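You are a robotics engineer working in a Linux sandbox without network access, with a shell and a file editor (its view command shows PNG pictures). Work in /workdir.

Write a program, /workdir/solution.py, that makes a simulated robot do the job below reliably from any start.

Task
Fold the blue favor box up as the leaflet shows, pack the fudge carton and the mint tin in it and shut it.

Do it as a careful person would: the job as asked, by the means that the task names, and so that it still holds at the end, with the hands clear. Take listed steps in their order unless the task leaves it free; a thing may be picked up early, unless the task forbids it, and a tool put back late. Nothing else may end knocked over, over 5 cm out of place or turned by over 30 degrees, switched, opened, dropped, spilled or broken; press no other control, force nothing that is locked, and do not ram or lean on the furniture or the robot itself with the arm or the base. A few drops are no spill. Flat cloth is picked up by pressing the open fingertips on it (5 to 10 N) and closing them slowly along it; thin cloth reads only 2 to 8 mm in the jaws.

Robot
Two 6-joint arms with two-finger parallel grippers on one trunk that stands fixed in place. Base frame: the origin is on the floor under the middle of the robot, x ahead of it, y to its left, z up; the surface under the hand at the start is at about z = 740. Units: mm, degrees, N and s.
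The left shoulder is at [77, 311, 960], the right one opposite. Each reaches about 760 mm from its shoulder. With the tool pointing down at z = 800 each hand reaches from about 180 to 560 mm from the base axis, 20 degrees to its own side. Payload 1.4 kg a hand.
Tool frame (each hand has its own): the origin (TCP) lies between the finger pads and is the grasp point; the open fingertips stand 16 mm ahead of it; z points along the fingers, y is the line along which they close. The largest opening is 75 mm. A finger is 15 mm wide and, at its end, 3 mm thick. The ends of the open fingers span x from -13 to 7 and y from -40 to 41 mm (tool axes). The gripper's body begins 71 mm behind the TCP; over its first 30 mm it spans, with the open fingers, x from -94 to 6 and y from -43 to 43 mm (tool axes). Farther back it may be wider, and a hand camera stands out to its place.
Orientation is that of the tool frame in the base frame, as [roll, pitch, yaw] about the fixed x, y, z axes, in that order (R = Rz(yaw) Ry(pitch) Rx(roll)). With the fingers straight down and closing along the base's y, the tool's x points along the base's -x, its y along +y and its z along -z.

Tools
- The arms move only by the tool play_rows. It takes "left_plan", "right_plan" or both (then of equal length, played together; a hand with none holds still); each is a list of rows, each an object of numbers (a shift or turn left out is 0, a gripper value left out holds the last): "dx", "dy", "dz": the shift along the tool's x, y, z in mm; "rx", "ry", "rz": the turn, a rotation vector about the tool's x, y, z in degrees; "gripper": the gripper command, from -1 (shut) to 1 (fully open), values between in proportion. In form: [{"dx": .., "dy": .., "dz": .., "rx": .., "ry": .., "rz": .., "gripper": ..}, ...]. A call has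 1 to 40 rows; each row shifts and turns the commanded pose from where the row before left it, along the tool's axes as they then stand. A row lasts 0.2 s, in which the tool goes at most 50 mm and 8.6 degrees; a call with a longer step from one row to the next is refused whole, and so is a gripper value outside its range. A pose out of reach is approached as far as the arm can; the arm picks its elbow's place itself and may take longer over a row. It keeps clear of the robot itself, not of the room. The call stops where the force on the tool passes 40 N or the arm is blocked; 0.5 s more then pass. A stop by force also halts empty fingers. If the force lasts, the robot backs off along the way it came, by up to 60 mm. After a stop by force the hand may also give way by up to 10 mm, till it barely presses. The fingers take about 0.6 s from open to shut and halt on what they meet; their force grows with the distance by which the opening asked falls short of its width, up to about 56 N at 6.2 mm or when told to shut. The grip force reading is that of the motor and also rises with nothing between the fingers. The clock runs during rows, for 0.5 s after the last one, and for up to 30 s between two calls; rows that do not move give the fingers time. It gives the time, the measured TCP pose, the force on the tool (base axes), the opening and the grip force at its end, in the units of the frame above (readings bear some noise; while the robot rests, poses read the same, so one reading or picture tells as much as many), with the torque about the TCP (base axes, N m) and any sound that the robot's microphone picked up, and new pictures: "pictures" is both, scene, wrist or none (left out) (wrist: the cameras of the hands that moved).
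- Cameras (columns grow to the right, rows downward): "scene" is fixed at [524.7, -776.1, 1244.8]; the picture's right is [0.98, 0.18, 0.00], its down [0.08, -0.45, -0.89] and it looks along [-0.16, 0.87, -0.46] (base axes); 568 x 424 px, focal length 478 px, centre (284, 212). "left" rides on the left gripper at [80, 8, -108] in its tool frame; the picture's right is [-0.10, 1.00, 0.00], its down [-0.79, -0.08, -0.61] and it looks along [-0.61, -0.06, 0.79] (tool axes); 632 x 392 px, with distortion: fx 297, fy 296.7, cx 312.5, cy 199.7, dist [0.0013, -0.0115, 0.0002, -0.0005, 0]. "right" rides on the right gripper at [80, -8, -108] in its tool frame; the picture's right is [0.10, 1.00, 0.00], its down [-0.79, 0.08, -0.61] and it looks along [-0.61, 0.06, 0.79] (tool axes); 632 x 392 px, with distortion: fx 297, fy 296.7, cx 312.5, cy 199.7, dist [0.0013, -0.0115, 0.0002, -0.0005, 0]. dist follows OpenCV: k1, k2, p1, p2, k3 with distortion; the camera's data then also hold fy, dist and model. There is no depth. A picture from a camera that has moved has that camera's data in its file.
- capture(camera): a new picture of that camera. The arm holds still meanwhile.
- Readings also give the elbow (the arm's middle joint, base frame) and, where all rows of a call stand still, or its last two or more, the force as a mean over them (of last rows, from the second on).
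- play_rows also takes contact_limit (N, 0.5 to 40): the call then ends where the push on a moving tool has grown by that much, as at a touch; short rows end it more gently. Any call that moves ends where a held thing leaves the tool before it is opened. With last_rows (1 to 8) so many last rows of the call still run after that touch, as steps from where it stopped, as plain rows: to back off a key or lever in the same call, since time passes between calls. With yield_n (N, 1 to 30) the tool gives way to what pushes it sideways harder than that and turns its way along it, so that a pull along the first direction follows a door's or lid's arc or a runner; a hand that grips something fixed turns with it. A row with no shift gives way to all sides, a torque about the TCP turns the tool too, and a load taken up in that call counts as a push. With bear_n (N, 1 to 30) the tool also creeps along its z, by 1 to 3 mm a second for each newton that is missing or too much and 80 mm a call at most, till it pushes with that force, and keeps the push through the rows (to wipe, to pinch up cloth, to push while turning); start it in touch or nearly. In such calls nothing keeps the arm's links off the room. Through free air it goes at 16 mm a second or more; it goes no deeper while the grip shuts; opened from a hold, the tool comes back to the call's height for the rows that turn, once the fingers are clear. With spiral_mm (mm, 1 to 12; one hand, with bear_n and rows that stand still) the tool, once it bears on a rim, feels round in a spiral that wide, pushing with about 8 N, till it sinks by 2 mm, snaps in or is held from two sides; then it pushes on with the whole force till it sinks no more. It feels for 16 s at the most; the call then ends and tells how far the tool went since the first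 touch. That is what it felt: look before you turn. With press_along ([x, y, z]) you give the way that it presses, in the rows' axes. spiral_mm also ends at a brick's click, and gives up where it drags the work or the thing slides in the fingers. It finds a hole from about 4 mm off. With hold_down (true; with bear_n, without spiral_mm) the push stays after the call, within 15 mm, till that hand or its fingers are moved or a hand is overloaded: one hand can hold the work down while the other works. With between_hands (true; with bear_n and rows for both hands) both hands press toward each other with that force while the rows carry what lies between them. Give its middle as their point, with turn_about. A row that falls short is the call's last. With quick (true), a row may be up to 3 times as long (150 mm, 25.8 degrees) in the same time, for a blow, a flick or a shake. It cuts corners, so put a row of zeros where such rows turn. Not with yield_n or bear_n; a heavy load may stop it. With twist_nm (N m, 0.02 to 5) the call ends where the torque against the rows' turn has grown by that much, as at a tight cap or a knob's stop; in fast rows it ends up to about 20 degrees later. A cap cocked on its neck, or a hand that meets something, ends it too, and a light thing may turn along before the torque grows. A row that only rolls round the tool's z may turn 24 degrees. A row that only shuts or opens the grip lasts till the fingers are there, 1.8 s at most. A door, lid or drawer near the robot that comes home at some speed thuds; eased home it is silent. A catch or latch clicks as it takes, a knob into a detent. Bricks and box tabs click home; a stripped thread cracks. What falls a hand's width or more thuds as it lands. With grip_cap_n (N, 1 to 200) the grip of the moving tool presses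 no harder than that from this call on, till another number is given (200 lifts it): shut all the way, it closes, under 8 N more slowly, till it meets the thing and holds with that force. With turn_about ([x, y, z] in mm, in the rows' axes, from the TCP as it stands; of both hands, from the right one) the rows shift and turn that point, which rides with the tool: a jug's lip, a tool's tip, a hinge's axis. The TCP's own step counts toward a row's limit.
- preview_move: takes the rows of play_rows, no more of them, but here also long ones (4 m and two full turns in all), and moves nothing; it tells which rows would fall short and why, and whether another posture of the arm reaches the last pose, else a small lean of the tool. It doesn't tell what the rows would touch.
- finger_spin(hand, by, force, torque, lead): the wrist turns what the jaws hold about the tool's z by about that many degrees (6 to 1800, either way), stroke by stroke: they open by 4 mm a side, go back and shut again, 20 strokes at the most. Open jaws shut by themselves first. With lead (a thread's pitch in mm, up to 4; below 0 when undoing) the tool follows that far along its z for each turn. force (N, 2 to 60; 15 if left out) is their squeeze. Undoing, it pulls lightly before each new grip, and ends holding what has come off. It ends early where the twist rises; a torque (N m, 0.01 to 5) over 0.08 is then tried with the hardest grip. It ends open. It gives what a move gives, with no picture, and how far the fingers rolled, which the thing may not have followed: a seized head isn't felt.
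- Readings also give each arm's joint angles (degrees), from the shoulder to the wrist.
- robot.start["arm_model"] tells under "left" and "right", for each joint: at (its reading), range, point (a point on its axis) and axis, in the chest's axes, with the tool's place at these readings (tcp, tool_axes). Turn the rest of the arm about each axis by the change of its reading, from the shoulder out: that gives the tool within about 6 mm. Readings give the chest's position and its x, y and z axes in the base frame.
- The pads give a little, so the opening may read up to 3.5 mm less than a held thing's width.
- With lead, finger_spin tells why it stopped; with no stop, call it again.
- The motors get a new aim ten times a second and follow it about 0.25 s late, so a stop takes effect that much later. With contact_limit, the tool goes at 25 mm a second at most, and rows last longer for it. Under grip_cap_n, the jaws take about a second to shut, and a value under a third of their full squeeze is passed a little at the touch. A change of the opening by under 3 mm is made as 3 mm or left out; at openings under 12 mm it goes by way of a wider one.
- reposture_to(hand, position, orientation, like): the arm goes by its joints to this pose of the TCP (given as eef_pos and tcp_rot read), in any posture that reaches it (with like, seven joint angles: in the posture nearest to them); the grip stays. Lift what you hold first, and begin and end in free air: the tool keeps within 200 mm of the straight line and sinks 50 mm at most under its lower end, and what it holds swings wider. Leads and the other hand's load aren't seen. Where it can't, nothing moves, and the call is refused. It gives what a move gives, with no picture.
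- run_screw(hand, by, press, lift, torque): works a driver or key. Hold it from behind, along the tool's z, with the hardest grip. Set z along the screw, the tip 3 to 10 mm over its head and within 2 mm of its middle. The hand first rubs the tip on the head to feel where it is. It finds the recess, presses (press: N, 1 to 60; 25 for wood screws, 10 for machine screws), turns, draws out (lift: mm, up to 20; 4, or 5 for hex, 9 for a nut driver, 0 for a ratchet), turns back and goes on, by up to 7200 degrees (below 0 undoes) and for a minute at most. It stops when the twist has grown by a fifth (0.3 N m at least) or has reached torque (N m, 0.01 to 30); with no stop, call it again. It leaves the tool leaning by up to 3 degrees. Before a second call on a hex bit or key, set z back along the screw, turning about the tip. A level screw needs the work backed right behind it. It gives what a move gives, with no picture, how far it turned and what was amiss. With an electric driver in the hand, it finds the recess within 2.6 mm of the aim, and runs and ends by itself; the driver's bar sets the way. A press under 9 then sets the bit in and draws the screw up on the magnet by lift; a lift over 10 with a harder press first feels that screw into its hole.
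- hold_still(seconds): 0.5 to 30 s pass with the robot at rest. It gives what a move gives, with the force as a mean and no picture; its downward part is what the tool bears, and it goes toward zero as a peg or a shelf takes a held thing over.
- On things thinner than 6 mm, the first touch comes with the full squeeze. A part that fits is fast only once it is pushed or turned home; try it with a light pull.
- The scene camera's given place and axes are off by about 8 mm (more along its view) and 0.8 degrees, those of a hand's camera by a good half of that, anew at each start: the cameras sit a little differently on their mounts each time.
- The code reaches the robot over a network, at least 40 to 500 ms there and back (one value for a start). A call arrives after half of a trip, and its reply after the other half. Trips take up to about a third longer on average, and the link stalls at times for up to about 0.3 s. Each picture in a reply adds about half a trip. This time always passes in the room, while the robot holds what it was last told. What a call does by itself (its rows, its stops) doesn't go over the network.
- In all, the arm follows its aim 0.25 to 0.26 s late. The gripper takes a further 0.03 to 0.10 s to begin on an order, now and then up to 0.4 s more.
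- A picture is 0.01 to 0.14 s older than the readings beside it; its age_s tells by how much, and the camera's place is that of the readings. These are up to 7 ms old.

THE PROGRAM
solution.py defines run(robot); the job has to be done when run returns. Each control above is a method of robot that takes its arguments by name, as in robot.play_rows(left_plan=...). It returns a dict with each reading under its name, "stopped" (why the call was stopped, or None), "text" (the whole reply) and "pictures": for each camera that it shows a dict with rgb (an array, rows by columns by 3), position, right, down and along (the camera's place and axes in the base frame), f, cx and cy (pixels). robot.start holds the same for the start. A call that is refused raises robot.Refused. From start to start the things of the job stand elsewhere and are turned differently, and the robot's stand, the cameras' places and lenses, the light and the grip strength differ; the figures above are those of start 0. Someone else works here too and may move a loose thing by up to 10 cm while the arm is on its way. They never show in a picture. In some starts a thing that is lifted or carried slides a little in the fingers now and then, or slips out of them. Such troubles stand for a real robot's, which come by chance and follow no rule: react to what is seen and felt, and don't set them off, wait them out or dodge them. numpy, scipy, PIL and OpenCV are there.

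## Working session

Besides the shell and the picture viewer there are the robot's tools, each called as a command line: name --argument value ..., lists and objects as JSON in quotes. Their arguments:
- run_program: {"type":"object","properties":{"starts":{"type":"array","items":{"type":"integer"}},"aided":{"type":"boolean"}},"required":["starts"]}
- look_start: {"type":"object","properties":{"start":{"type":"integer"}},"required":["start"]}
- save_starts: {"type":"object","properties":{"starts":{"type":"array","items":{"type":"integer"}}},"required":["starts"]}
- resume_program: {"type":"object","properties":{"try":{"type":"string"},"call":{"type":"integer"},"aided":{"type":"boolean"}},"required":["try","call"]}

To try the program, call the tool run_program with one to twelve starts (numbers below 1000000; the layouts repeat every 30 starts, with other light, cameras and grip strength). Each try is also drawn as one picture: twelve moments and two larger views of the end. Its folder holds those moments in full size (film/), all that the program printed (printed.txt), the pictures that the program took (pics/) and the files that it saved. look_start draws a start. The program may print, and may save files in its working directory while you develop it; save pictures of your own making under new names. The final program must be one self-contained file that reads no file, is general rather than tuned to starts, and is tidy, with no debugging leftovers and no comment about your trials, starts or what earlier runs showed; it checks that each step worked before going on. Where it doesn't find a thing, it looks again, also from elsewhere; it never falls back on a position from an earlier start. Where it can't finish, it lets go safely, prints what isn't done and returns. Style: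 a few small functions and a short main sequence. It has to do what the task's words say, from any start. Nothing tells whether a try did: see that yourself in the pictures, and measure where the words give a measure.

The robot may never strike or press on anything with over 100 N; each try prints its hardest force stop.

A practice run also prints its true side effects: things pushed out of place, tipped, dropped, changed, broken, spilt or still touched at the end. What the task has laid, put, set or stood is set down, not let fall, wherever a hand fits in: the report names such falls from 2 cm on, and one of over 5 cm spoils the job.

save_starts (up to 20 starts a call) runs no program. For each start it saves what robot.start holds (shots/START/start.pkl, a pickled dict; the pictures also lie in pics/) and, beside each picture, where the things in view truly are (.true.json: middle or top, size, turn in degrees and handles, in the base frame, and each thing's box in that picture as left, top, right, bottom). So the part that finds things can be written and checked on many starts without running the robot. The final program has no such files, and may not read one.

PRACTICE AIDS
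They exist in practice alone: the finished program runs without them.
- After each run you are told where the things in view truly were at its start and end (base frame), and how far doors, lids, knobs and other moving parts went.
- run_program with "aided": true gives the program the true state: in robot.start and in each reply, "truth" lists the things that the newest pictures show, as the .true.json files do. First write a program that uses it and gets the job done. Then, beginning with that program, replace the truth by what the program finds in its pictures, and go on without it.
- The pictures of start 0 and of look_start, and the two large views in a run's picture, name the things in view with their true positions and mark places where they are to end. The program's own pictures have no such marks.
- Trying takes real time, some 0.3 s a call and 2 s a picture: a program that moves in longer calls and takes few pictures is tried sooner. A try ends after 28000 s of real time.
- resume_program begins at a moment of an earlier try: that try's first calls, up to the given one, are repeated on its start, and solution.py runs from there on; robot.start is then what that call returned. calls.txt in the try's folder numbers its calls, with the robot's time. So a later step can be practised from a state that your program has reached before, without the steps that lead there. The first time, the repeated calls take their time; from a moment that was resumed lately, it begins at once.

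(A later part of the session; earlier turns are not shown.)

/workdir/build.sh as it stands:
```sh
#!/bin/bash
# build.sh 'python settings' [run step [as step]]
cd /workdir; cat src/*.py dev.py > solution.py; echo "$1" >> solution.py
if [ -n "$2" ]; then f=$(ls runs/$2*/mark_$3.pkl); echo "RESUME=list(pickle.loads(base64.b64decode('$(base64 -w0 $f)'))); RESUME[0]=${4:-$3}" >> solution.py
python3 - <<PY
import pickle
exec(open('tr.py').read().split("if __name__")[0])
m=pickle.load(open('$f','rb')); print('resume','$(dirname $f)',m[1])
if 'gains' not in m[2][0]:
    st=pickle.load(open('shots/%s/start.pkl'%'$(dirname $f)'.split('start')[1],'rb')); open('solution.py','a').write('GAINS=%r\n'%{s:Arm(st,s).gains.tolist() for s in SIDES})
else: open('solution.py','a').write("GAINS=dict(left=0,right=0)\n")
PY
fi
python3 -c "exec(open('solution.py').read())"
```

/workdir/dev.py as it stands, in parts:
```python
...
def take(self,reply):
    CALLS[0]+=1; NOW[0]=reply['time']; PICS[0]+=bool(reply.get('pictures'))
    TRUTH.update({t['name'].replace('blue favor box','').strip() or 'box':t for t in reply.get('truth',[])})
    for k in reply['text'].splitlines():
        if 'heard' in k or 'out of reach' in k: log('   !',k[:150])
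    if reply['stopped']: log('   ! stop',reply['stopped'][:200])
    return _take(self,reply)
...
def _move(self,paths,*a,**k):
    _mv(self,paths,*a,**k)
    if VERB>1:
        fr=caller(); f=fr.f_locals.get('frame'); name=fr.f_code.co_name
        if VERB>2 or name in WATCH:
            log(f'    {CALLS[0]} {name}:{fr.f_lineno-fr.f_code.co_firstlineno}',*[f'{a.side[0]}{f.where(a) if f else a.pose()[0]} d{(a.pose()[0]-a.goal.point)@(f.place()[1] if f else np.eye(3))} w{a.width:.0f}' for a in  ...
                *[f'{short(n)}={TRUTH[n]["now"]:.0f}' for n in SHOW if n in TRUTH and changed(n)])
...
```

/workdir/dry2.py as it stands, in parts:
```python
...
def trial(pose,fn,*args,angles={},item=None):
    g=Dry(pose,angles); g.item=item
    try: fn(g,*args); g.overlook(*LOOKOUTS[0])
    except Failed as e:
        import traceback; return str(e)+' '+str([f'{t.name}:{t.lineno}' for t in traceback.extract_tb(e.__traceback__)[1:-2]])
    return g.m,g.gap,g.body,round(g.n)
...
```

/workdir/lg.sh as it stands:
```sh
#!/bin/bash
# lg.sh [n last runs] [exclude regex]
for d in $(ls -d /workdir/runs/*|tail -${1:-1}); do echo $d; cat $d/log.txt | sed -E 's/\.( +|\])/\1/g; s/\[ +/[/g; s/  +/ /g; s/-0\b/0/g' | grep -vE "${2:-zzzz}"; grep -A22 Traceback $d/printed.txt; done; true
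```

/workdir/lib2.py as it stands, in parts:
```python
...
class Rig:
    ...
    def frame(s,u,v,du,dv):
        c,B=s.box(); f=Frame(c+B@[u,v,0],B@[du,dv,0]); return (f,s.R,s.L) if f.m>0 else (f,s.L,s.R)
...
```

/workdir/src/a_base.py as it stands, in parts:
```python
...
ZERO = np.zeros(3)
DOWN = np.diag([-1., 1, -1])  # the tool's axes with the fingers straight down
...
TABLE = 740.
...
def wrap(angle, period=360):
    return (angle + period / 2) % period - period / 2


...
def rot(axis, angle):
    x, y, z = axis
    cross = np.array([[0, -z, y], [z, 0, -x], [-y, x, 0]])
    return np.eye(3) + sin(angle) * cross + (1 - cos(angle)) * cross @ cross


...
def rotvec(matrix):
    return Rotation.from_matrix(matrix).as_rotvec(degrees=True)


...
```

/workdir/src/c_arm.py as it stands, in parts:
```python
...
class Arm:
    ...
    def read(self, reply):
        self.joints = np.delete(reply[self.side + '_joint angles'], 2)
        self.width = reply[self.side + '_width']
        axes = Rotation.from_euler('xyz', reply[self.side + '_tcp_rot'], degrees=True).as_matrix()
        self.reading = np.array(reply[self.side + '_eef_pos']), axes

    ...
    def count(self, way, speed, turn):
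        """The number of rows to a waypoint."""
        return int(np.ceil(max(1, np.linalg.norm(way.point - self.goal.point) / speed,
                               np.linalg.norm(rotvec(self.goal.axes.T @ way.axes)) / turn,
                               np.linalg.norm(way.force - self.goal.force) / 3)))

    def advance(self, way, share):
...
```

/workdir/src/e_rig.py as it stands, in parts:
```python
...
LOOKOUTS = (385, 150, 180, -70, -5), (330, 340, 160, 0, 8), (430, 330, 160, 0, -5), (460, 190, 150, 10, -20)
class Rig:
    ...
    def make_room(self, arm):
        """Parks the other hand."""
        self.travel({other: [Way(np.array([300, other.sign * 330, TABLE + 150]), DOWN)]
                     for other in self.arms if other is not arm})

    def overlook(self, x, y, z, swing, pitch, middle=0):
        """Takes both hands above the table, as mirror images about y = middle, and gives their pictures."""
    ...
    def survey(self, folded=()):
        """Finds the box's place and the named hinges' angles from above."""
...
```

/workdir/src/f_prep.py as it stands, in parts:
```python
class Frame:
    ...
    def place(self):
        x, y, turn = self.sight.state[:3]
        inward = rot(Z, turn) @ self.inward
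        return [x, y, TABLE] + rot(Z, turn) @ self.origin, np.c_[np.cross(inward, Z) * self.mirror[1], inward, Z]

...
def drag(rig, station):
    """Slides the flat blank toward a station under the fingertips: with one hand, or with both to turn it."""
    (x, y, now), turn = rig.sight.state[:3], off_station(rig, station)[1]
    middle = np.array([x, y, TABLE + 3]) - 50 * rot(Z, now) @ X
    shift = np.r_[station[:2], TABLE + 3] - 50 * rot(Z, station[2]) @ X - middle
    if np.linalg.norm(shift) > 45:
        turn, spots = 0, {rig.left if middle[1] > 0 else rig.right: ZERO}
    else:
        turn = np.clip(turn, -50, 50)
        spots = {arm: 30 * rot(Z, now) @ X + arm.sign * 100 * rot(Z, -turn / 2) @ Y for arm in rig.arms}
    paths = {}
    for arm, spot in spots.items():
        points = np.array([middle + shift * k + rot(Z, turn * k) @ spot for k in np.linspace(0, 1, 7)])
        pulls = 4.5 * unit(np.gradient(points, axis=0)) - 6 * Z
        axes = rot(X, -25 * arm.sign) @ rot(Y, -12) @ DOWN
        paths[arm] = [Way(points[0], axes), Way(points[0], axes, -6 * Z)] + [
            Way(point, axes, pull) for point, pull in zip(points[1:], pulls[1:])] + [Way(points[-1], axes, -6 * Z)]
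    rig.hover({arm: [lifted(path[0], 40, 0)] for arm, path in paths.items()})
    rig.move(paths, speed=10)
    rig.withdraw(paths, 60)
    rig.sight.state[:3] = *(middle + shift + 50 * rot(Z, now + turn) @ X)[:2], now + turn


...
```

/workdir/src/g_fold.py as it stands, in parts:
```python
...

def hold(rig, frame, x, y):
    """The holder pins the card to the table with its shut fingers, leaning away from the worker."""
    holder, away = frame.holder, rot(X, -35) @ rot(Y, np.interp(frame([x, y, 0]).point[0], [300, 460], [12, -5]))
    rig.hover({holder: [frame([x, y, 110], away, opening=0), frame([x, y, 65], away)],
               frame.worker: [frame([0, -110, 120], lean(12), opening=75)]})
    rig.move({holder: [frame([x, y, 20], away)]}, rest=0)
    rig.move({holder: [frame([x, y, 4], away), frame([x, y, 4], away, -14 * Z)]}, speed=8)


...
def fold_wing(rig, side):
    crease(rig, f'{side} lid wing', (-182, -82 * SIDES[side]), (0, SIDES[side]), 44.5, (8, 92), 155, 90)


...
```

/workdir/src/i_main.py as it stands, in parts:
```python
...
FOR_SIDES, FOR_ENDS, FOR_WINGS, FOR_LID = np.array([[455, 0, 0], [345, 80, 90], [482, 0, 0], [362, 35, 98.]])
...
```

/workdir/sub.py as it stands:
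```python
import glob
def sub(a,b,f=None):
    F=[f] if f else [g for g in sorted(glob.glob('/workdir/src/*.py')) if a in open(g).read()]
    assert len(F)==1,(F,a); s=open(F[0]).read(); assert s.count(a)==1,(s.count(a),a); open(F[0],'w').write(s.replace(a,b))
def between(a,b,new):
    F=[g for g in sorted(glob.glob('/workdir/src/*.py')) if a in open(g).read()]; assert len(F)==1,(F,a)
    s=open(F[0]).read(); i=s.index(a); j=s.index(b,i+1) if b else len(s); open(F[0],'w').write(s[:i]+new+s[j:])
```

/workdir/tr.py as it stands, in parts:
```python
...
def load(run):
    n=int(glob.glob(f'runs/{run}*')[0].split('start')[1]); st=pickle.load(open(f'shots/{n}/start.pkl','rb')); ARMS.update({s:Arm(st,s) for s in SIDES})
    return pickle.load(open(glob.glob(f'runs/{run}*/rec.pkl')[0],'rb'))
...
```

```bash
cd /workdir; ./lg.sh 1 | cut -c1-200 | tail -70
```

```text
/workdir/runs/088_start2
== 8 fold the front wall and the wall top and the inner wall call 221 t 0
 #223 step lr ok 0.84 [345 84 449] err [-4 -1 -1] fw=3/0 wt=-5/0 iw=-1/0 4s
 #225 hold rl ok 0.87 [344 84 449] err [-5 -1 -1] wt=-4/0 1s
 #229 meet l ok 0.72 [344 86 451] err [-4 -1 -2] wt=-5/0 ls=87/67 lbe=-15/-10 0s
 #239 meet l ok 0.70 [344 85 452] err [-4 -1 -1] wt=4/8 ls=87/66 lbe=-15/-10 0s
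 #255 step lr ok 0.90 [343 85 452] err [-4 -1 -1] fw=26/24 wt=5/11 iw=5/1 4s
 #257 hold rl ok 0.86 [342 85 452] err [-5 -1 -1] wt=5/11 1s
 260 roll_front:13 l[-2 -132 21] d[-2 -3 -1] w56 fw=24 wt=11 ls=71 lfe=89 lbe=-11 rs=89 rfe=89 rbe=-17
 #261 roll_front l ok 0.81 [341 85 452] err [-6 -2 -1] wt=5/11 0s
 262 roll_front:15 l[-1 -111 26] d[-1 0 4] w56 fw=26 wt=14 iw=3
 263 roll_front:15 l[-2 -93 46] d[-2 4 2] w56 fw=41
 264 roll_front:15 l[-2 -70 60] d[-2 5 3] w56 fw=53 wt=17
 265 roll_front:15 l[0 -54 67] d[0 4 3] w56 fw=64 wt=18 iw=4
 266 roll_front:15 l[1 -35 71] d[1 6 5] w56 fw=79
 267 roll_front:15 l[1 -16 72] d[0 -1 4] w56 fw=91 wt=23 iw=7 lfe=96
 268 roll_front:15 l[0 -5 66] d[0 -11 3] w56 wt=46 iw=11 ls=75 lfe=104 lbe=-13 rfe=108
 269 roll_front:16 l[0 -3 65] d[0 -15 13] w56 wt=48 iw=15 lfe=107 lbe=-16 rfe=113
 270 roll_front:21 l[0 2 64] d[0 -15 20] w48 wt=50 iw=18 lfe=109 rfe=116
 271 roll_front:21 l[0 7 63] d[0 -12 27] w39 iw=20 lfe=111
 272 roll_front:21 l[-1 9 60] d[-1 -7 31] w36 wt=52 iw=23 ls=77 lfe=113
 273 pinch:1 l[-4 10 52] d[-4 -4 47] w32 wt=54 iw=27 ls=79 lfe=116 rfe=124
 274 pinch:1 l[2 25 56] d[2 21 49] w0 wt=57 rfe=111
 275 pinch:1 l[2 29 57] d[2 25 50] w13 wt=59 iw=24 lfe=118 rfe=102
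 276 pinch:1 l[2 27 58] d[2 23 30] w13 rfe=91
 277 pinch:1 l[3 32 57] d[3 28 31] w0 ls=81 rfe=90
 279 pinch:1 l[0 31 50] d[0 27 30] w0 iw=28 ls=82 lfe=120 rfe=108
 280 pinch:1 l[0 31 48] d[0 27 28] w0 iw=30 rfe=113
 281 pinch:1 l[-1 31 47] d[-1 27 27] w0 iw=32 ls=84 lfe=122 rfe=117
 282 pinch:1 l[4 33 52] d[4 29 34] w0 wt=60 rfe=112
 284 pinch:1 l[3 40 51] d[3 35 44] w12 rfe=104
 285 pinch:1 l[5 34 55] d[5 30 27] w13 fw=87 wt=65 lfe=118 rfe=89
 286 pinch:1 l[3 23 39] d[3 20 13] w0 wt=58 iw=75 lfe=89
 288 pinch:1 l[8 24 12] d[8 21 -8] w0 fw=89 wt=56 iw=100 ls=86
 289 pinch:1 l[8 22 7] d[8 18 -13] w0 wt=58 iw=103
 290 pinch:1 l[8 23 3] d[8 20 -17] w0 wt=60 iw=99
 291 pinch:1 l[7 24 5] d[7 20 -13] w0
 293 pinch:1 l[8 28 6] d[8 24 -1] w13
 294 pinch:1 l[9 26 34] d[9 22 6] w13 wt=53 iw=90
 295 pinch:1 l[8 22 30] d[8 19 4] w0 wt=50 iw=94
 297 pinch:1 l[6 17 12] d[6 13 -8] w0 wt=59 iw=104
 298 pinch:1 l[7 19 7] d[7 16 -13] w0 iw=102
 299 pinch:1 l[7 21 2] d[7 18 -18] w0 wt=62 iw=98
 300 pinch:1 l[7 21 4] d[7 17 -14] w0
 303 fold_front:8 l[1 1 119] d[1 -2 -1] w40 r[5 104 123] d[-2 -7 3] w0 fw=53 wt=36 iw=59
END call 303 t 687.6 pics 7
```

```bash
cd /workdir; python3 - <<'E'
from sub import *
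sub("def hold(rig, frame, x, y):","def hold(rig, frame, x, y, pitch=-5):")
sub("rot(X, -35) @ rot(Y, np.interp(frame([x, y, 0]).point[0], [300, 460], [12, -5]))","rot(X, -35) @ rot(Y, pitch)")
sub("44.5, (8, 92), 155, 90)","44.5, (8, 92, 12), 155, 90)")
E
cat > t13.py <<'E'
exec(open('dry2.py').read().split("if __name__")[0])
import json,multiprocessing as mp
def pose(n):
    for f in glob.glob(f'shots/{n}/pics/*.true.json'):
        d=json.load(open(f)); d=d if isinstance(d,list) else d.get('things',d)
        for t in d:
            if t['name']=='blue favor box': return np.array([*t['centre'][:2],wrap(t['yaw']-90)])
def job(n):
    p=pose(n); return n,p,[trial(p+d,bring,FOR_SIDES) for d in ((0,0,0),(-10,0,0))]
if __name__=='__main__':
  for n,p,r in mp.Pool().map(job,range(30)): print(n,p,*[x if isinstance(x,str) else [y[0] for y in x[:3]]+[x[3]] for x in r])
E
python3 t13.py; python3 dry2.py | head -16
```

```text
0 [403. -22.  16.] [20, 91, 45, 32] [20, 90, 35, 32]
1 [307.   9.  73.] [20, 81, -16, 47] [20, 81, -26, 48]
2 [ 390. -116. -142.] [20, 94, 32, 63] [20, 94, 32, 63]
3 [499. 109. 108.] [20, 92, 46, 63] [20, 92, 46, 62]
4 [451. -55.   6.] [20, 92, 90, 32] [20, 92, 80, 32]
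5 [384.  19.  32.] [20, 73, 32, 33] [20, 72, 22, 33]
6 [ 452.  -58. -180.] [20, 92, 23, 77] [20, 92, 23, 77]
7 [ 454. -202.  -61.] [20, 93, 68, 48] [20, 93, 68, 48]
8 [465.  34. 124.] [20, 91, 38, 62] [20, 91, 38, 62]
9 [537.  53. -47.] [20, 91, 70, 34] [20, 91, 70, 34]
10 [ 405. -110. -170.] [20, 94, 23, 77] [20, 95, 23, 77]
11 [ 434. -120. -145.] [20, 92, 31, 63] [20, 91, 31, 63]
12 [ 319.  -27. -174.] [20, 96, -12, 63] [20, 86, 23, 76]
13 [ 360.   47. -178.] [20, 90, 23, 76] [20, 90, 23, 76]
14 [ 352.  -76. -163.] [20, 94, 26, 77] [20, 95, 26, 77]
15 [ 364.   48. -177.] [20, 90, 23, 76] [20, 90, 23, 76]
16 [ 315.  -37. -177.] [20, 92, 23, 76] [20, 92, 23, 77]
17 [360. 101.  94.] [20, 91, 53, 48] [20, 91, 44, 48]
18 [ 447. -149. -131.] [20, 91, 35, 64] [20, 91, 35, 64]
19 [ 423.  166. -178.] [20, 90, 23, 80] [20, 90, 23, 78]
20 [388.  -5. 150.] [20, 95, 40, 48] [20, 95, 42, 48]
21 [ 372. -105.  -74.] [20, 93, 48, 47] [20, 93, 39, 47]
22 [394. -85.  44.] [20, 91, 50, 34] [20, 91, 40, 34]
23 [ 421. -100.  175.] [20, 91, 23, 78] [20, 91, 23, 77]
24 [419. -89. 163.] [20, 91, 26, 78] [20, 91, 26, 77]
25 [ 318.  -47. -157.] [20, 90, 28, 76] [20, 86, 28, 76]
26 [ 516. -263.  -52.] [20, 93, 68, 35] [20, 93, 68, 35]
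27 [ 508. -181. -104.] [20, 92, 48, 49] [20, 92, 48, 49]
28 [442.   2.  37.] [20, 97, 81, 17] [20, 98, 76, 17]
29 [418. 151. 171.] [20, 92, 23, 78] [20, 92, 23, 78]
look ((17, 'left', 4, 'overlook:107'), (91, 'overlook:107', 5, 5), (181, 'left', 'overlook:107'), 16)
left side ((15, 'right', 4, 'hold:21'), (51, 'lift:55', 6, 11), (148, 'left', 'hold:24'), 60)
wing ((18, 'left', 4, 'overlook:107'), (31, 'lift:55', 6, 11), (38, 'right', 'meet:32'), 59)
front ear ((20, 'left', 4, 'overlook:107'), (81, 'fold_ear:142', 3, 17), (38, 'right', 'hold:24'), 46)
back ear ((11, 'left', 4, 'fold_ear:137'), (71, 'fold_ear:138', 3, 17), (47, 'right', 'hold:24'), 46)
right side ((15, 'left', 4, 'hold:21'), (51, 'lift:55', 12, 6), (148, 'right', 'hold:24'), 60)
wing ((18, 'right', 4, 'overlook:107'), (31, 'lift:55', 12, 6), (38, 'left', 'meet:32'), 59)
front ear ((20, 'left', 4, 'overlook:107'), (72, 'fold_ear:142', 16, 15), (38, 'right', 'hold:24'), 46)
back ear ((17, 'left', 6, 'fold_ear:142'), (42, 'fold_ear:139', 16, 15), (47, 'right', 'hold:24'), 45)
front ((20, 'left', 4, 'overlook:107'), (72, 'lift:55', 6, 17), (36, 'right', 'hold:24'), 56)
front ((20, 'left', 4, 'overlook:107'), (43, 'fold_front:228', 6, 6), (36, 'right', 'hold:24'), 61)
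front ((20, 'left', 4, 'overlook:107'), (43, 'fold_front:228', 6, 6), (36, 'right', 'hold:24'), 57)
fold_flap ((19, 'right', 4, 'hold:21'), (27, 'lift:55', 16, 6), (33, 'left', 'hold:24'), 59)
raise_back ((20, 'left', 4, 'overlook:107'), (81, 'raise_back:27', 23, 17), (42, 'left', 'hold:24'), 48)
shut ((16, 'right', 5, 'lower_lid:65'), (19, 'tuck_flap:95', 10, 11), (49, 'right', 'lower_lid:73'), 81)
pack
```

```bash
cd /workdir; python3 - <<'E'
from sub import *
sub('''        turn, spots = 0, {rig.left if middle[1] > 0 else rig.right: ZERO}
''','''        turn, spots = 0, {rig.left if middle[1] > 0 else rig.right: ZERO}
        rig.make_room(*spots)
''')
sub("axes = rot(X, -25 * arm.sign) @ rot(Y, -12) @ DOWN","axes = rot(X, -25 * arm.sign) @ rot(Y, np.interp(points[:, 0].min(), [270, 370], [12, -12])) @ DOWN")
sub("try: fn(g,*args); g.overlook(*LOOKOUTS[0])","try: g.survey(); fn(g,*args); g.survey()","dry2.py")
E
python3 t13.py | awk '{printf "%s | ", $0} NR%2==0{print ""}'; ./build.sh "VERB=2; KEEP=1; TRIES=3; WATCH=()" 087_start2 8
```

```text
0 [403. -22.  16.] [18, 100, 54, 36] [18, 98, 50, 36] | 1 [307.   9.  73.] [18, 95, 34, 52] [18, 95, 31, 53] | 
2 [ 390. -116. -142.] [15, 93, 48, 68] [15, 93, 48, 68] | 3 [499. 109. 108.] [17, 94, 56, 68] [17, 94, 56, 67] | 
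4 [451. -55.   6.] [17, 100, 91, 37] [17, 100, 81, 37] | 5 [384.  19.  32.] [19, 97, 48, 37] [19, 95, 45, 37] | 
6 [ 452.  -58. -180.] [17, 93, 44, 82] [17, 93, 44, 82] | 7 [ 454. -202.  -61.] [10, 95, 68, 53] [10, 95, 68, 53] | 
8 [465.  34. 124.] [19, 96, 50, 67] [19, 96, 50, 67] | 9 [537.  53. -47.] [14, 97, 70, 39] [14, 97, 70, 39] | 
10 [ 405. -110. -170.] [14, 94, 45, 82] [14, 94, 45, 82] | 11 [ 434. -120. -145.] [15, 93, 47, 68] [15, 93, 47, 68] | 
12 [ 319.  -27. -174.] [19, 94, 40, 65] [19, 93, 44, 81] | 13 [ 360.   47. -178.] [18, 94, 44, 81] [18, 94, 44, 81] | 
14 [ 352.  -76. -163.] [17, 93, 46, 82] [17, 93, 46, 82] | 15 [ 364.   48. -177.] [17, 94, 44, 81] [17, 94, 44, 81] | 
16 [ 315.  -37. -177.] [18, 93, 44, 81] [18, 93, 44, 82] | 17 [360. 101.  94.] [18, 95, 58, 53] [18, 95, 53, 53] | 
18 [ 447. -149. -131.] [13, 94, 49, 69] [13, 94, 49, 69] | 19 [ 423.  166. -178.] [10, 94, 44, 85] [10, 94, 44, 84] | 
20 [388.  -5. 150.] [18, 94, 48, 50] [18, 94, 49, 50] | 21 [ 372. -105.  -74.] [18, 96, 56, 52] [18, 96, 51, 52] | 
22 [394. -85.  44.] [10, 97, 56, 39] [10, 97, 53, 39] | 23 [ 421. -100.  175.] [13, 94, 44, 84] [13, 94, 44, 82] | 
24 [419. -89. 163.] [13, 94, 46, 84] [13, 94, 46, 82] | 25 [ 318.  -47. -157.] [19, 93, 46, 81] [19, 93, 46, 81] | 
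26 [ 516. -263.  -52.] [10, 95, 68, 40] [10, 95, 68, 40] | 27 [ 508. -181. -104.] [11, 94, 57, 54] [11, 94, 57, 54] | 
28 [442.   2.  37.] [18, 98, 81, 20] [18, 98, 76, 20] | 29 [418. 151. 171.] [10, 94, 45, 84] [10, 94, 45, 84] | 
resume runs/087_start2 221
```

resume_program --try "runs/087_start2" --call 221 --aided true

```text
start 2: the program ran to its end; ended at 1053 s after 234 calls; force stops 1, the hardest at 40 N; side effects: none; picture: runs/089_start2/film.png
truly, at the start (base frame, mm): blue favor box middle [390.0, -116.0, 741.0], turned -52.0 degrees; fudge carton middle [298.0, 129.0, 749.0], turned 153.0 degrees; blue favor box inside top [391.0, -115.0, 743.0], turned -52.0 degrees; mint tin middle [475.0, -373.0, 749.0], turned -26.0 degrees; blue favor box inner wall middle [277.0, -206.0, 741.0], turned to -0.0 degrees (shut 90.0, open 0.0); blue favor box wall top middle [299.0, -188.0, 741.0], turned to -0.0 degrees (shut 90.0, open 0.0); blue favor box right front ear middle [391.0, -258.0, 741.0], turned to -0.0 degrees (shut 90.0, open 0.0); blue favor box front wall middle [321.0, -170.0, 741.0], turned to -0.0 degrees (shut 90.0, open 0.0); blue favor box right side middle [460.0, -204.0, 741.0], turned to -0.0 degrees (shut 90.0, open 0.0); blue favor box left front ear middle [252.0, -83.0, 741.0], turned to -0.0 degrees (shut 90.0, open 0.0); blue favor box left side middle [320.0, -28.0, 741.0], turned to -0.0 degrees (shut 90.0, open 0.0); blue favor box right back ear middle [527.0, -150.0, 741.0], turned to 0.0 degrees (shut 90.0, open 0.0); blue favor box back wall middle [458.0, -62.0, 741.0], turned to -0.0 degrees (shut 90.0, open 0.0); blue favor box left back ear middle [388.0, 26.0, 741.0], turned to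 0.0 degrees (shut 90.0, open 0.0); blue favor box left lid wing middle [462.0, 70.0, 741.0], turned to 0.0 degrees (shut 90.0, open 0.0); blue favor box lid middle [522.0, -11.0, 741.0], turned to -0.0 degrees (shut 90.0, open 0.0)
truly, at the end (base frame, mm): blue favor box middle [492.0, -21.0, 742.0], turned 98.0 degrees; fudge carton middle [330.0, 410.0, 749.0], turned -180.0 degrees; blue favor box left lid wing middle [333.0, -126.0, 760.0], turned to 92.1 degrees (shut 90.0, open 0.0); blue favor box lid middle [325.0, -45.0, 742.0], turned to -0.0 degrees (shut 90.0, open 0.0); blue favor box lid flap middle [248.0, -56.0, 742.0], turned to 0.3 degrees (shut 90.0, open 0.0); blue favor box right lid wing middle [307.0, 54.0, 742.0], turned to 0.2 degrees (shut 90.0, open 0.0); blue favor box back wall middle [406.0, -33.0, 742.0], turned to -0.0 degrees (shut 90.0, open 0.0); blue favor box left back ear middle [440.0, -87.0, 767.0], turned to 84.6 degrees (shut 90.0, open 0.0); blue favor box right back ear middle [425.0, 28.0, 767.0], turned to 88.1 degrees (shut 90.0, open 0.0); blue favor box left side middle [505.0, -106.0, 767.0], turned to 90.1 degrees (shut 90.0, open 0.0); blue favor box right side middle [480.0, 65.0, 767.0], turned to 91.0 degrees (shut 90.0, open 0.0); blue favor box wall top middle [550.0, -12.0, 793.0], turned to 81.5 degrees (shut 90.0, open 0.0); blue favor box front wall middle [553.0, -12.0, 767.0], turned to 89.5 degrees (shut 90.0, open 0.0); leaflet middle [768.0, -83.0, 873.0], turned -107.0 degrees
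truly, parts that move: blue favor box inner wall turns from 90 (shut) to 0 (open) degrees: -0 at the start, -0.1 to 111.4 on the way, 97.6 at the end; blue favor box wall top turns from 90 (shut) to 0 (open) degrees: -0 at the start, -0 to 97.6 on the way, 81.5 at the end; blue favor box right front ear turns from 90 (shut) to 0 (open) degrees: -0 at the start, -0 to 90.1 on the way, 89.6 at the end; blue favor box front wall turns from 90 (shut) to 0 (open) degrees: -0 at the start, -0.1 to 90.5 on the way, 89.5 at the end; blue favor box right side turns from 90 (shut) to 0 (open) degrees: -0 at the start, -0 to 91.3 on the way, 91 at the end; blue favor box left front ear turns from 90 (shut) to 0 (open) degrees: -0 at the start, -0 to 90.1 on the way, 89.6 at the end; blue favor box left side turns from 90 (shut) to 0 (open) degrees: -0 at the start, -0 to 90.5 on the way, 90.1 at the end; blue favor box right back ear turns from 90 (shut) to 0 (open) degrees: 0 at the start, -17.2 to 149 on the way, 88.1 at the end
Trouble while trying to fold the left lid wing: stopped in row 5 (right hand): the force on the tool passed its limit at 40 N (the readings are from after the stop); the commanded pose is now the measured one
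Trouble while trying to fold the right lid wing: the panel slipped off the finger
Trouble while trying to fold the right lid wing: the panel slipped off the finger
The job is not finished: could not fold the right lid wing.
```

```bash
cd /workdir; ./lg.sh 1 | cut -c1-200 | sed -E 's/ (wt|iw)=[0-9-]+\/[0-9]+//g' | tail -90
```

```text
/workdir/runs/089_start2
== 8 fold the front wall and the wall top and the inner wall call 221 t 0
 #223 step lr ok 0.84 [345 84 449] err [-4 -1 -1] fw=2/0 4s
 #225 hold rl ok 0.87 [344 84 450] err [-5 -1 0] 1s
 #229 meet l ok 0.89 [345 85 449] err [-4 0 -1] 0s
 #239 meet l ok 0.88 [345 83 449] err [-4 -2 -1] 0s
 #255 step lr ok 0.84 [344 83 449] err [-4 -2 -1] fw=28/26 4s
 #257 hold rl ok 0.87 [344 84 449] err [-4 -1 -1] 1s
 #261 roll_front l ok 0.85 [343 84 449] err [-5 -1 -1] 0s
 ! heard: click, click
 #287 step lr ok 0.77 [344 83 449] err [-4 -3 -1] fw=88/90 4s
== 9 fold the left back ear call 287 t 656
 #289 step lr ok 0.89 [344 86 450] err [-4 0 0] lbe=-15/-15 1s
 #291 hold rl ok 0.90 [345 85 449] err [-3 -1 -1] 1s
 #295 fold_ear l ok 0.73 [344 84 449] err [-4 -2 -1] 0s
 #305 step lr ok 0.89 [349 84 448] err [-5 -2 0] lbe=85/85 1s
== 10 fold the right back ear call 305 t 712
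 #307 step lr ok 0.90 [349 85 448] err [-5 -1 0] rbe=-18/-17 1s
 #309 hold rl ok 0.87 [351 84 448] err [-3 -2 0] 1s
 #313 fold_ear l ok 0.85 [351 84 448] err [-3 -2 0] 0s
 #323 step lr ok 0.90 [346 85 449] err [-5 -1 0] rbe=89/88 1s
== 11 fold the left lid wing call 323 t 765
 #325 step lr ok 0.93 [347 87 449] err [-4 1 0] llw=-2/0 1s
 #328 carry l ok 0.84 [347 86 449] err [-4 0 0] 0s
 #337 bring lr ok 0.86 [430 36 393] err [-4 -2 -1] 1s
 #340 carry l ok 0.88 [430 36 393] err [-4 -2 -1] 0s
 #349 bring lr ok 0.87 [483 3 360] err [-5 -3 -1] 1s
 #351 hold lr ok 0.82 [483 2 360] err [-5 -4 -1] 1s
 #355 meet r ok 0.78 [484 3 360] err [-4 -3 -1] 0s
 ! stop stopped in row 5 (right hand): the force on the tool passed its limit at 40 N (the readings are from after the stop); the commanded pose is now the measured one
 TROUBLE #356 stopped in row 5 (right hand): the force on the tool passed its limit at 40 N (the readings are from after the stop); the commanded pose is now the measured one ['step:1223', 'fold_wing:
 #364 step lr ok 0.84 [483 4 360] err [-4 -2 0] llw=0/0 1s
 #366 hold lr ok 0.82 [482 3 360] err [-5 -3 0] 1s
 #370 meet r ok 0.80 [483 4 360] err [-4 -2 0] 0s
 #380 meet r ok 0.76 [483 4 360] err [-4 -3 0] 0s
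 #394 step lr ok 0.83 [483 3 360] err [-4 -3 0] llw=91/92 1s
== 12 fold the right lid wing call 394 t 918
 #396 step lr ok 0.87 [482 2 360] err [-5 -4 0] rlw=1/0 1s
 #398 hold rl ok 0.82 [482 2 360] err [-5 -4 0] 1s
 #402 meet l ok 0.78 [482 3 360] err [-5 -4 0] 0s
 TROUBLE #404 the panel slipped off the finger ['step:1223', 'fold_wing:977', 'crease:963', 'nip:921']
 #412 step lr ok 0.84 [483 -13 364] err [-5 -4 -1] rlw=0/0 1s
 #414 hold rl ok 0.83 [482 -13 364] err [-6 -4 -1] 1s
 #418 meet l ok 0.77 [483 -13 364] err [-5 -4 -1] 0s
 #424 meet l ok 0.79 [482 -13 364] err [-5 -4 -1] 0s
 #435 step lr ok 0.89 [483 -12 364] err [-4 -4 -1] rlw=0/0 1s
 #437 hold rl ok 0.82 [482 -12 364] err [-5 -4 -1] 1s
 #441 meet l ok 0.78 [483 -12 364] err [-4 -4 -1] 0s
 #447 meet l ok 0.76 [482 -12 364] err [-5 -4 -1] 0s
 TROUBLE #449 the panel slipped off the finger ['step:1223', 'fold_wing:977', 'crease:965', 'reach_under:930']
END call 455 t 1053.2 pics 39
```

```bash
cd /workdir; python3 - <<'E'
from sub import *
sub("    CALLS[0]+=1; NOW[0]","    for a in self.arms: a.F=np.array(reply[a.side+'_ft_force'])\n    CALLS[0]+=1; NOW[0]","dev.py")
sub("w{a.width:.0f}' for a in paths]","w{a.width:.0f} F{a.F@(f.place()[1] if f else np.eye(3))}' for a in paths]","dev.py")
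E
grep -n "'time'\|force" runs/089_start2/calls.txt | sed -n 1,3p | cut -c1-300; sed -n 355,357p runs/089_start2/calls.txt | cut -c1-900; ./build.sh "VERB=2; KEEP=1; STOP=12; TRIES=2; WATCH=('hold','meet','lift','nip')" 089 11
```

```text
355 835.6 s play_rows
356 838.0 s play_rows
357 839.5 s play_rows
resume runs/089_start2 323
```

resume_program --try "runs/089_start2" --call 323 --aided true

```text
start 2: the program ran to its end; ended at 911 s after 68 calls; force stops 1, the hardest at 40 N; side effects: none; picture: runs/090_start2/film.png
truly, at the start (base frame, mm): blue favor box middle [390.0, -116.0, 741.0], turned -52.0 degrees; fudge carton middle [298.0, 129.0, 749.0], turned 153.0 degrees; blue favor box inside top [391.0, -115.0, 743.0], turned -52.0 degrees; mint tin middle [475.0, -373.0, 749.0], turned -26.0 degrees; blue favor box inner wall middle [277.0, -206.0, 741.0], turned to -0.0 degrees (shut 90.0, open 0.0); blue favor box wall top middle [299.0, -188.0, 741.0], turned to -0.0 degrees (shut 90.0, open 0.0); blue favor box right front ear middle [391.0, -258.0, 741.0], turned to -0.0 degrees (shut 90.0, open 0.0); blue favor box front wall middle [321.0, -170.0, 741.0], turned to -0.0 degrees (shut 90.0, open 0.0); blue favor box right side middle [460.0, -204.0, 741.0], turned to -0.0 degrees (shut 90.0, open 0.0); blue favor box left front ear middle [252.0, -83.0, 741.0], turned to -0.0 degrees (shut 90.0, open 0.0); blue favor box left side middle [320.0, -28.0, 741.0], turned to -0.0 degrees (shut 90.0, open 0.0); blue favor box right back ear middle [527.0, -150.0, 741.0], turned to 0.0 degrees (shut 90.0, open 0.0); blue favor box back wall middle [458.0, -62.0, 741.0], turned to -0.0 degrees (shut 90.0, open 0.0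); blue favor box left back ear middle [388.0, 26.0, 741.0], turned to 0.0 degrees (shut 90.0, open 0.0); blue favor box left lid wing middle [462.0, 70.0, 741.0], turned to 0.0 degrees (shut 90.0, open 0.0); blue favor box lid middle [522.0, -11.0, 741.0], turned to -0.0 degrees (shut 90.0, open 0.0)
truly, at the end (base frame, mm): blue favor box middle [488.0, 7.0, 742.0], turned 90.0 degrees; fudge carton middle [330.0, 410.0, 749.0], turned -180.0 degrees; blue favor box inside top [486.0, 7.0, 743.0], turned 90.0 degrees; mint tin middle [334.0, -414.0, 749.0], turned -15.0 degrees; blue favor box left lid wing middle [317.0, -75.0, 760.0], turned to 93.8 degrees (shut 90.0, open 0.0); blue favor box lid middle [319.0, 6.0, 741.0], turned to 0.0 degrees (shut 90.0, open 0.0); blue favor box right lid wing middle [315.0, 107.0, 742.0], turned to 0.4 degrees (shut 90.0, open 0.0); blue favor box right back ear middle [429.0, 64.0, 766.0], turned to 88.3 degrees (shut 90.0, open 0.0); blue favor box back wall middle [401.0, 7.0, 742.0], turned to -0.0 degrees (shut 90.0, open 0.0); blue favor box lid flap middle [241.0, 6.0, 742.0], turned to 0.4 degrees (shut 90.0, open 0.0); blue favor box left back ear middle [428.0, -51.0, 767.0], turned to 84.7 degrees (shut 90.0, open 0.0); blue favor box right side middle [487.0, 93.0, 767.0], turned to 91.1 degrees (shut 90.0, open 0.0); blue favor box left side middle [489.0, -79.0, 767.0], turned to 90.2 degrees (shut 90.0, open 0.0); blue favor box wall top middle [547.0, 8.0, 793.0], turned to 81.5 degrees (shut 90.0, open 0.0); blue favor box inner wall middle [543.0, 8.0, 768.0], turned to 97.6 degrees (shut 90.0, open 0.0); blue favor box front wall middle [550.0, 8.0, 767.0], turned to 89.5 degrees (shut 90.0, open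 0.0)
truly, parts that move: blue favor box inner wall turns from 90 (shut) to 0 (open) degrees: -0 at the start, -0.1 to 111.4 on the way, 97.6 at the end; blue favor box wall top turns from 90 (shut) to 0 (open) degrees: -0 at the start, -0 to 97.6 on the way, 81.5 at the end; blue favor box right front ear turns from 90 (shut) to 0 (open) degrees: -0 at the start, -0 to 90.1 on the way, 89.6 at the end; blue favor box front wall turns from 90 (shut) to 0 (open) degrees: -0 at the start, -0.1 to 90.5 on the way, 89.5 at the end; blue favor box right side turns from 90 (shut) to 0 (open) degrees: -0 at the start, -0 to 91.3 on the way, 91.1 at the end; blue favor box left front ear turns from 90 (shut) to 0 (open) degrees: -0 at the start, -0 to 90.1 on the way, 89.6 at the end; blue favor box left side turns from 90 (shut) to 0 (open) degrees: -0 at the start, -0 to 90.5 on the way, 90.2 at the end; blue favor box right back ear turns from 90 (shut) to 0 (open) degrees: 0 at the start, -17.2 to 149 on the way, 88.3 at the end
Trouble while trying to fold the left lid wing: stopped in row 5 (right hand): the force on the tool passed its limit at 40 N (the readings are from after the stop); the commanded pose is now the measured one
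The job is not finished: could not fold the left lid wing.
```

```bash
cd /workdir; ./lg.sh 1 | cut -c1-200 | sed -E 's/ (wt|iw)=[0-9-]+\/[0-9]+//g' | tail -90
```

```text
/workdir/runs/090_start2
== 11 fold the left lid wing call 323 t 0
 #325 step lr ok 0.92 [346 87 449] err [-5 1 0] llw=-2/0 1s
 #328 carry l ok 0.84 [346 86 449] err [-5 0 0] 0s
 #337 bring lr ok 0.85 [431 36 393] err [-5 -2 -1] 1s
 #340 carry l ok 0.86 [431 35 393] err [-5 -3 -1] 0s
 #349 bring lr ok 0.86 [484 4 360] err [-5 -3 -1] 1s
 350 hold:3 l[5 97 64] d[-3 5 -1] w0 F[1 1 2] r[2 -109 118] d[2 1 -2] w75 F[5 3 0] fw=90 wt=82 iw=98 ls=90 lfe=90 lbe=85 rs=91 rfe=90 rbe=88
 #351 hold lr ok 0.80 [484 3 360] err [-5 -4 -1] 1s
 352 hold:5 l[8 95 22] d[0 3 2] w0 F[2 0 2]
 353 hold:6 l[6 96 1] d[-2 4 -3] w0 F[2 1 17]
 354 meet:4 r[-1 -57 28] d[-1 2 -2] w56 F[0 -1 3]
 #355 meet r ok 0.77 [485 4 360] err [-4 -3 -1] 0s
 ! stop stopped in row 5 (right hand): the force on the tool passed its limit at 40 N (the readings are from after the stop); the commanded pose is now the measured one
 TROUBLE #356 stopped in row 5 (right hand): the force on the tool passed its limit at 40 N (the readings are from after the stop); the commanded pose is now the measured one ['step:1223', 'fold_wing:
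 #364 step lr ok 0.84 [483 5 360] err [-5 -3 0] llw=0/0 1s
 365 hold:3 l[3 94 66] d[-5 2 1] w0 F[1 -1 2] r[3 -110 120] d[3 0 0] w74 F[6 0 0]
 #366 hold lr ok 0.82 [483 5 360] err [-5 -3 0] 1s
 367 hold:5 l[3 95 22] d[-5 3 2] w0 F[2 0 2]
 368 hold:6 l[1 98 1] d[-7 6 -3] w0 F[-2 1 15]
 369 meet:4 r[-1 -59 31] d[-1 1 1] w56 F[-1 -1 4]
 #370 meet r ok 0.80 [484 5 360] err [-4 -3 0] 0s
 371 meet:5 r[-3 -61 0] d[-3 -1 0] w56 F[2 1 9]
 372 meet:8 r[-2 -41 -1] d[-2 1 0] w56 F[-5 -11 8]
 373 lift:16 r[-2 -40 7] d[-2 0 -5] w57 F[-5 -11 0] llw=10
 374 lift:16 r[-2 -36 19] d[-2 -2 -4] w57 F[-5 -13 1] llw=26
 375 lift:16 r[-3 -35 21] d[-3 -5 -7] w57 F[-5 -14 2] llw=30
 376 lift:16 r[-3 -33 24] d[-3 -5 -6] w57 F[0 -10 -2] llw=35
 378 nip:6 r[-1 -66 34] d[-1 -2 -1] w56 F[4 3 -2] llw=16
 379 meet:4 r[-1 -57 29] d[-1 2 -1] w56 F[1 -1 3]
 #380 meet r ok 0.72 [484 5 360] err [-4 -3 0] 0s
 381 meet:5 r[-3 -59 -1] d[-3 0 -1] w56 F[0 -1 8]
 382 meet:8 r[-4 -39 0] d[-4 2 0] w56 F[-4 -10 8]
 383 lift:16 r[-4 -37 9] d[-4 -1 -2] w56 F[-4 -10 1] llw=30
 384 lift:16 r[-4 -34 16] d[-4 -6 -5] w56 F[1 -5 -3] llw=39
 385 lift:16 r[-4 -26 24] d[-4 -7 -6] w56 F[-1 -6 -4] llw=54
 386 lift:16 r[-4 -14 30] d[-4 -6 -3] w56 F[-5 -7 0] llw=74
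END call 391 t 911.2 pics 11
```

```bash
cd /workdir; python3 - <<'E'
from sub import *
sub('''        """The number of rows to a waypoint."""
        return int(np.ceil(max(1, np.linalg.norm(way.point - self.goal.point) / speed,
                               np.linalg.norm(rotvec(self.goal.axes.T @ way.axes)) / turn,
                               np.linalg.norm(way.force - self.goal.force) / 3)))
''','''        """The number of rows to a waypoint; the table is met slowly."""
        shift = way.point - self.goal.point
        return int(np.ceil(max(1, np.linalg.norm(shift) / speed, -shift[2] / 4 * (way.point[2] < TABLE + 8),
                               np.linalg.norm(rotvec(self.goal.axes.T @ way.axes)) / turn,
                               np.linalg.norm(way.force - self.goal.force) / 3)))
''')
E
./build.sh "VERB=2; KEEP=1; STOP=12; TRIES=3; WATCH=('hold','meet','lift','nip')" 089 12
```

```text
resume runs/089_start2 394
```

resume_program --try "runs/089_start2" --call 394 --aided true

```text
start 2: the program ran to its end; ended at 1106 s after 88 calls; force stops 1, the hardest at 40 N; side effects: none; picture: runs/091_start2/film.png
truly, at the start (base frame, mm): blue favor box middle [390.0, -116.0, 741.0], turned -52.0 degrees; fudge carton middle [298.0, 129.0, 749.0], turned 153.0 degrees; blue favor box inside top [391.0, -115.0, 743.0], turned -52.0 degrees; mint tin middle [475.0, -373.0, 749.0], turned -26.0 degrees; blue favor box inner wall middle [277.0, -206.0, 741.0], turned to -0.0 degrees (shut 90.0, open 0.0); blue favor box wall top middle [299.0, -188.0, 741.0], turned to -0.0 degrees (shut 90.0, open 0.0); blue favor box right front ear middle [391.0, -258.0, 741.0], turned to -0.0 degrees (shut 90.0, open 0.0); blue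 favor box front wall middle [321.0, -170.0, 741.0], turned to -0.0 degrees (shut 90.0, open 0.0); blue favor box right side middle [460.0, -204.0, 741.0], turned to -0.0 degrees (shut 90.0, open 0.0); blue favor box left front ear middle [252.0, -83.0, 741.0], turned to -0.0 degrees (shut 90.0, open 0.0); blue favor box left side middle [320.0, -28.0, 741.0], turned to -0.0 degrees (shut 90.0, open 0.0); blue favor box right back ear middle [527.0, -150.0, 741.0], turned to 0.0 degrees (shut 90.0, open 0.0); blue favor box back wall middle [458.0, -62.0, 741.0], turned to -0.0 degrees (shut 90.0, open 0.0); blue favor box left back ear middle [388.0, 26.0, 741.0], turned to 0.0 degrees (shut 90.0, open 0.0); blue favor box left lid wing middle [462.0, 70.0, 741.0], turned to 0.0 degrees (shut 90.0, open 0.0); blue favor box lid middle [522.0, -11.0, 741.0], turned to -0.0 degrees (shut 90.0, open 0.0)
truly, at the end (base frame, mm): blue favor box middle [486.0, 4.0, 742.0], turned 91.0 degrees; fudge carton middle [330.0, 410.0, 749.0], turned -180.0 degrees; mint tin middle [334.0, -414.0, 749.0], turned -15.0 degrees; blue favor box right lid wing middle [313.0, 83.0, 760.0], turned to 93.8 degrees (shut 90.0, open 0.0); blue favor box left lid wing middle [315.0, -79.0, 760.0], turned to 92.0 degrees (shut 90.0, open 0.0); blue favor box lid middle [317.0, 2.0, 741.0], turned to 0.0 degrees (shut 90.0, open 0.0); blue favor box left back ear middle [426.0, -55.0, 767.0], turned to 84.6 degrees (shut 90.0, open 0.0); blue favor box back wall middle [399.0, 3.0, 742.0], turned to -0.1 degrees (shut 90.0, open 0.0); blue favor box lid flap middle [240.0, 1.0, 742.0], turned to 0.3 degrees (shut 90.0, open 0.0); blue favor box right back ear middle [427.0, 61.0, 767.0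], turned to 88.1 degrees (shut 90.0, open 0.0); blue favor box left side middle [487.0, -83.0, 767.0], turned to 90.0 degrees (shut 90.0, open 0.0); blue favor box right side middle [485.0, 90.0, 767.0], turned to 90.8 degrees (shut 90.0, open 0.0); blue favor box wall top middle [545.0, 5.0, 793.0], turned to 81.5 degrees (shut 90.0, open 0.0); blue favor box inner wall middle [541.0, 5.0, 768.0], turned to 97.6 degrees (shut 90.0, open 0.0); blue favor box front wall middle [548.0, 5.0, 767.0], turned to 89.5 degrees (shut 90.0, open 0.0); leaflet middle [768.0, -83.0, 873.0], turned -107.0 degrees
truly, parts that move: blue favor box inner wall turns from 90 (shut) to 0 (open) degrees: -0 at the start, -0 to 97.6 on the way, 97.6 at the end; blue favor box wall top turns from 90 (shut) to 0 (open) degrees: -0 at the start, -0 to 81.5 on the way, 81.5 at the end; blue favor box right front ear turns from 90 (shut) to 0 (open) degrees: -0 at the start, -0 to 89.6 on the way, 89.6 at the end; blue favor box front wall turns from 90 (shut) to 0 (open) degrees: -0 at the start, -0 to 89.5 on the way, 89.5 at the end; blue favor box right side turns from 90 (shut) to 0 (open) degrees: -0 at the start, -0 to 91.3 on the way, 90.8 at the end; blue favor box left front ear turns from 90 (shut) to 0 (open) degrees: -0 at the start, -0 to -0 on the way, -0 at the end; blue favor box left side turns from 90 (shut) to 0 (open) degrees: -0 at the start, -0 to 90.2 on the way, 90 at the end; blue favor box right back ear turns from 90 (shut) to 0 (open) degrees: 0 at the start, 0 to 88.4 on the way, 88.1 at the end
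Trouble while trying to fold the right lid wing: the panel slipped off the finger
Trouble while trying to fold the right lid wing: the panel slipped off the finger
The job is not finished: could not fold the right lid wing.
```

```bash
cd /workdir; ./lg.sh 1 | cut -c1-200 | sed -E 's/ (wt|iw)=[0-9-]+\/[0-9]+//g' | tail -90
```

```text
/workdir/runs/091_start2
== 12 fold the right lid wing call 394 t 0
 #396 step lr ok 0.88 [483 2 360] err [-4 -4 0] rlw=1/0 2s
 397 hold:3 r[5 92 61] d[-3 0 -4] w0 F[-1 0 2] l[-3 -111 119] d[-3 -1 -1] w75 F[5 -1 -1] fw=90 wt=82 iw=98 ls=90 lfe=90 lbe=85 llw=92 rs=91 rfe=90 rbe=88
 #398 hold rl ok 0.82 [482 3 360] err [-5 -3 0] 1s
 399 hold:5 r[4 92 18] d[-4 0 -2] w0 F[0 0 3]
 400 hold:6 r[5 94 0] d[-3 2 -4] w0 F[1 1 16]
 401 meet:4 l[-4 -59 35] d[-4 1 5] w56 F[0 0 3]
 #402 meet l ok 0.79 [482 3 360] err [-5 -4 0] 0s
 403 meet:5 l[-2 -60 0] d[-2 0 0] w56 F[1 0 2]
 404 meet:8 l[0 -42 0] d[0 1 0] w57 F[-4 -10 5]
 405 lift:16 l[-1 -40 11] d[-1 0 -1] w57 F[-3 -11 -1] rlw=14
 406 lift:16 l[14 15 26] d[14 49 3] w56 F[-3 -5 2] rlw=0
 408 nip:6 l[-5 -68 35] d[-5 -3 0] w56 F[5 3 -2]
 409 meet:4 l[-2 -62 35] d[-2 -3 5] w56 F[1 -1 2]
 #410 meet l ok 0.80 [482 3 360] err [-5 -4 0] 1s
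 411 meet:5 l[-2 -59 1] d[-2 -1 1] w56 F[1 0 3]
 412 meet:8 l[4 -13 4] d[4 28 3] w56 F[-3 -2 2]
 TROUBLE #412 the panel slipped off the finger ['step:1224', 'fold_wing:978', 'crease:966', 'reach_under:931']
 #420 step lr ok 0.86 [484 -13 364] err [-4 -4 0] rlw=0/0 2s
 421 hold:3 r[4 94 62] d[-4 2 -3] w0 F[0 0 2] l[-3 -113 119] d[-3 -3 -1] w74 F[5 1 0]
 #422 hold rl ok 0.83 [483 -13 364] err [-5 -4 0] 1s
 423 hold:5 r[7 93 20] d[-1 1 0] w0 F[2 1 2]
 424 hold:6 r[8 93 0] d[0 1 -4] w0 F[1 2 17]
 425 meet:4 l[-5 -60 33] d[-5 -1 3] w56 F[-1 -1 2]
 #426 meet l ok 0.77 [483 -13 364] err [-5 -4 0] 0s
 427 meet:5 l[-3 -60 0] d[-3 0 0] w56 F[0 -1 2]
 428 meet:8 l[14 -2 6] d[14 41 6] w56 F[-2 -2 2]
 430 nip:6 l[-1 -63 34] d[-1 1 -1] w56 F[4 3 -2]
 431 meet:4 l[-6 -62 34] d[-6 -3 4] w56 F[-1 -1 2]
 #432 meet l ok 0.79 [483 -13 364] err [-5 -4 0] 0s
 433 meet:5 l[-1 -60 0] d[-1 -1 0] w56 F[1 -1 2]
 434 meet:8 l[10 -14 3] d[10 28 3] w56 F[-2 -3 2]
 TROUBLE #434 the panel slipped off the finger ['step:1224', 'fold_wing:978', 'crease:966', 'reach_under:931']
 #442 step lr ok 0.86 [487 -25 367] err [-5 -4 0] rlw=0/0 2s
 #445 carry l ok 0.85 [486 -25 367] err [-6 -4 0] 0s
 #454 bring lr ok 0.87 [482 0 360] err [-5 -4 -1] 1s
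 455 hold:3 r[6 94 61] d[-2 2 -4] w0 F[2 1 1] l[-4 -112 118] d[-4 -2 -2] w73 F[5 2 0]
 #456 hold rl ok 0.82 [482 -1 360] err [-5 -5 -1] 1s
 457 hold:5 r[6 93 18] d[-2 1 -2] w0 F[1 1 2]
 458 hold:6 r[7 94 0] d[-1 2 -4] w0 F[1 2 17]
 459 meet:4 l[-5 -61 30] d[-5 -2 0] w56 F[0 0 1]
 #460 meet l ok 0.78 [482 -1 360] err [-4 -5 -1] 0s
 461 meet:5 l[-5 -62 0] d[-5 -3 0] w56 F[-1 -1 6]
 462 meet:8 l[1 -42 0] d[1 1 0] w56 F[-4 -11 5]
 463 lift:16 l[0 -40 11] d[0 0 -1] w57 F[-4 -12 0] rlw=14
 464 lift:16 l[0 -36 22] d[0 -1 -2] w57 F[-4 -13 2] rlw=30
 465 lift:16 l[0 -35 23] d[0 -2 -3] w57 F[-4 -13 1] rlw=33
 467 nip:6 l[-4 -72 33] d[-4 -7 -2] w56 F[5 4 -1] rlw=14
 468 meet:4 l[-3 -63 31] d[-3 -4 1] w56 F[-1 -2 2]
 #469 meet l ok 0.76 [482 -1 360] err [-4 -5 -1] 0s
 470 meet:5 l[-5 -63 0] d[-5 -5 0] w56 F[1 -1 8]
 471 meet:8 l[-3 -42 0] d[-3 0 0] w56 F[-4 -11 6] rlw=11
 472 lift:16 l[-4 -40 10] d[-4 -1 -1] w56 F[-4 -10 2] rlw=26
 473 lift:16 l[-4 -37 17] d[-4 -5 -5] w56 F[0 -5 -4] rlw=35
 474 lift:16 l[-3 -30 25] d[-3 -7 -5] w56 F[-1 -5 -4] rlw=49
 475 lift:16 l[-4 -19 32] d[-4 -6 -3] w56 F[-4 -7 0] rlw=68
 476 lift:16 l[-3 -13 37] d[-3 -5 0] w56 F[-4 -7 -1] rlw=76
END call 482 t 1105.6 pics 14
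```

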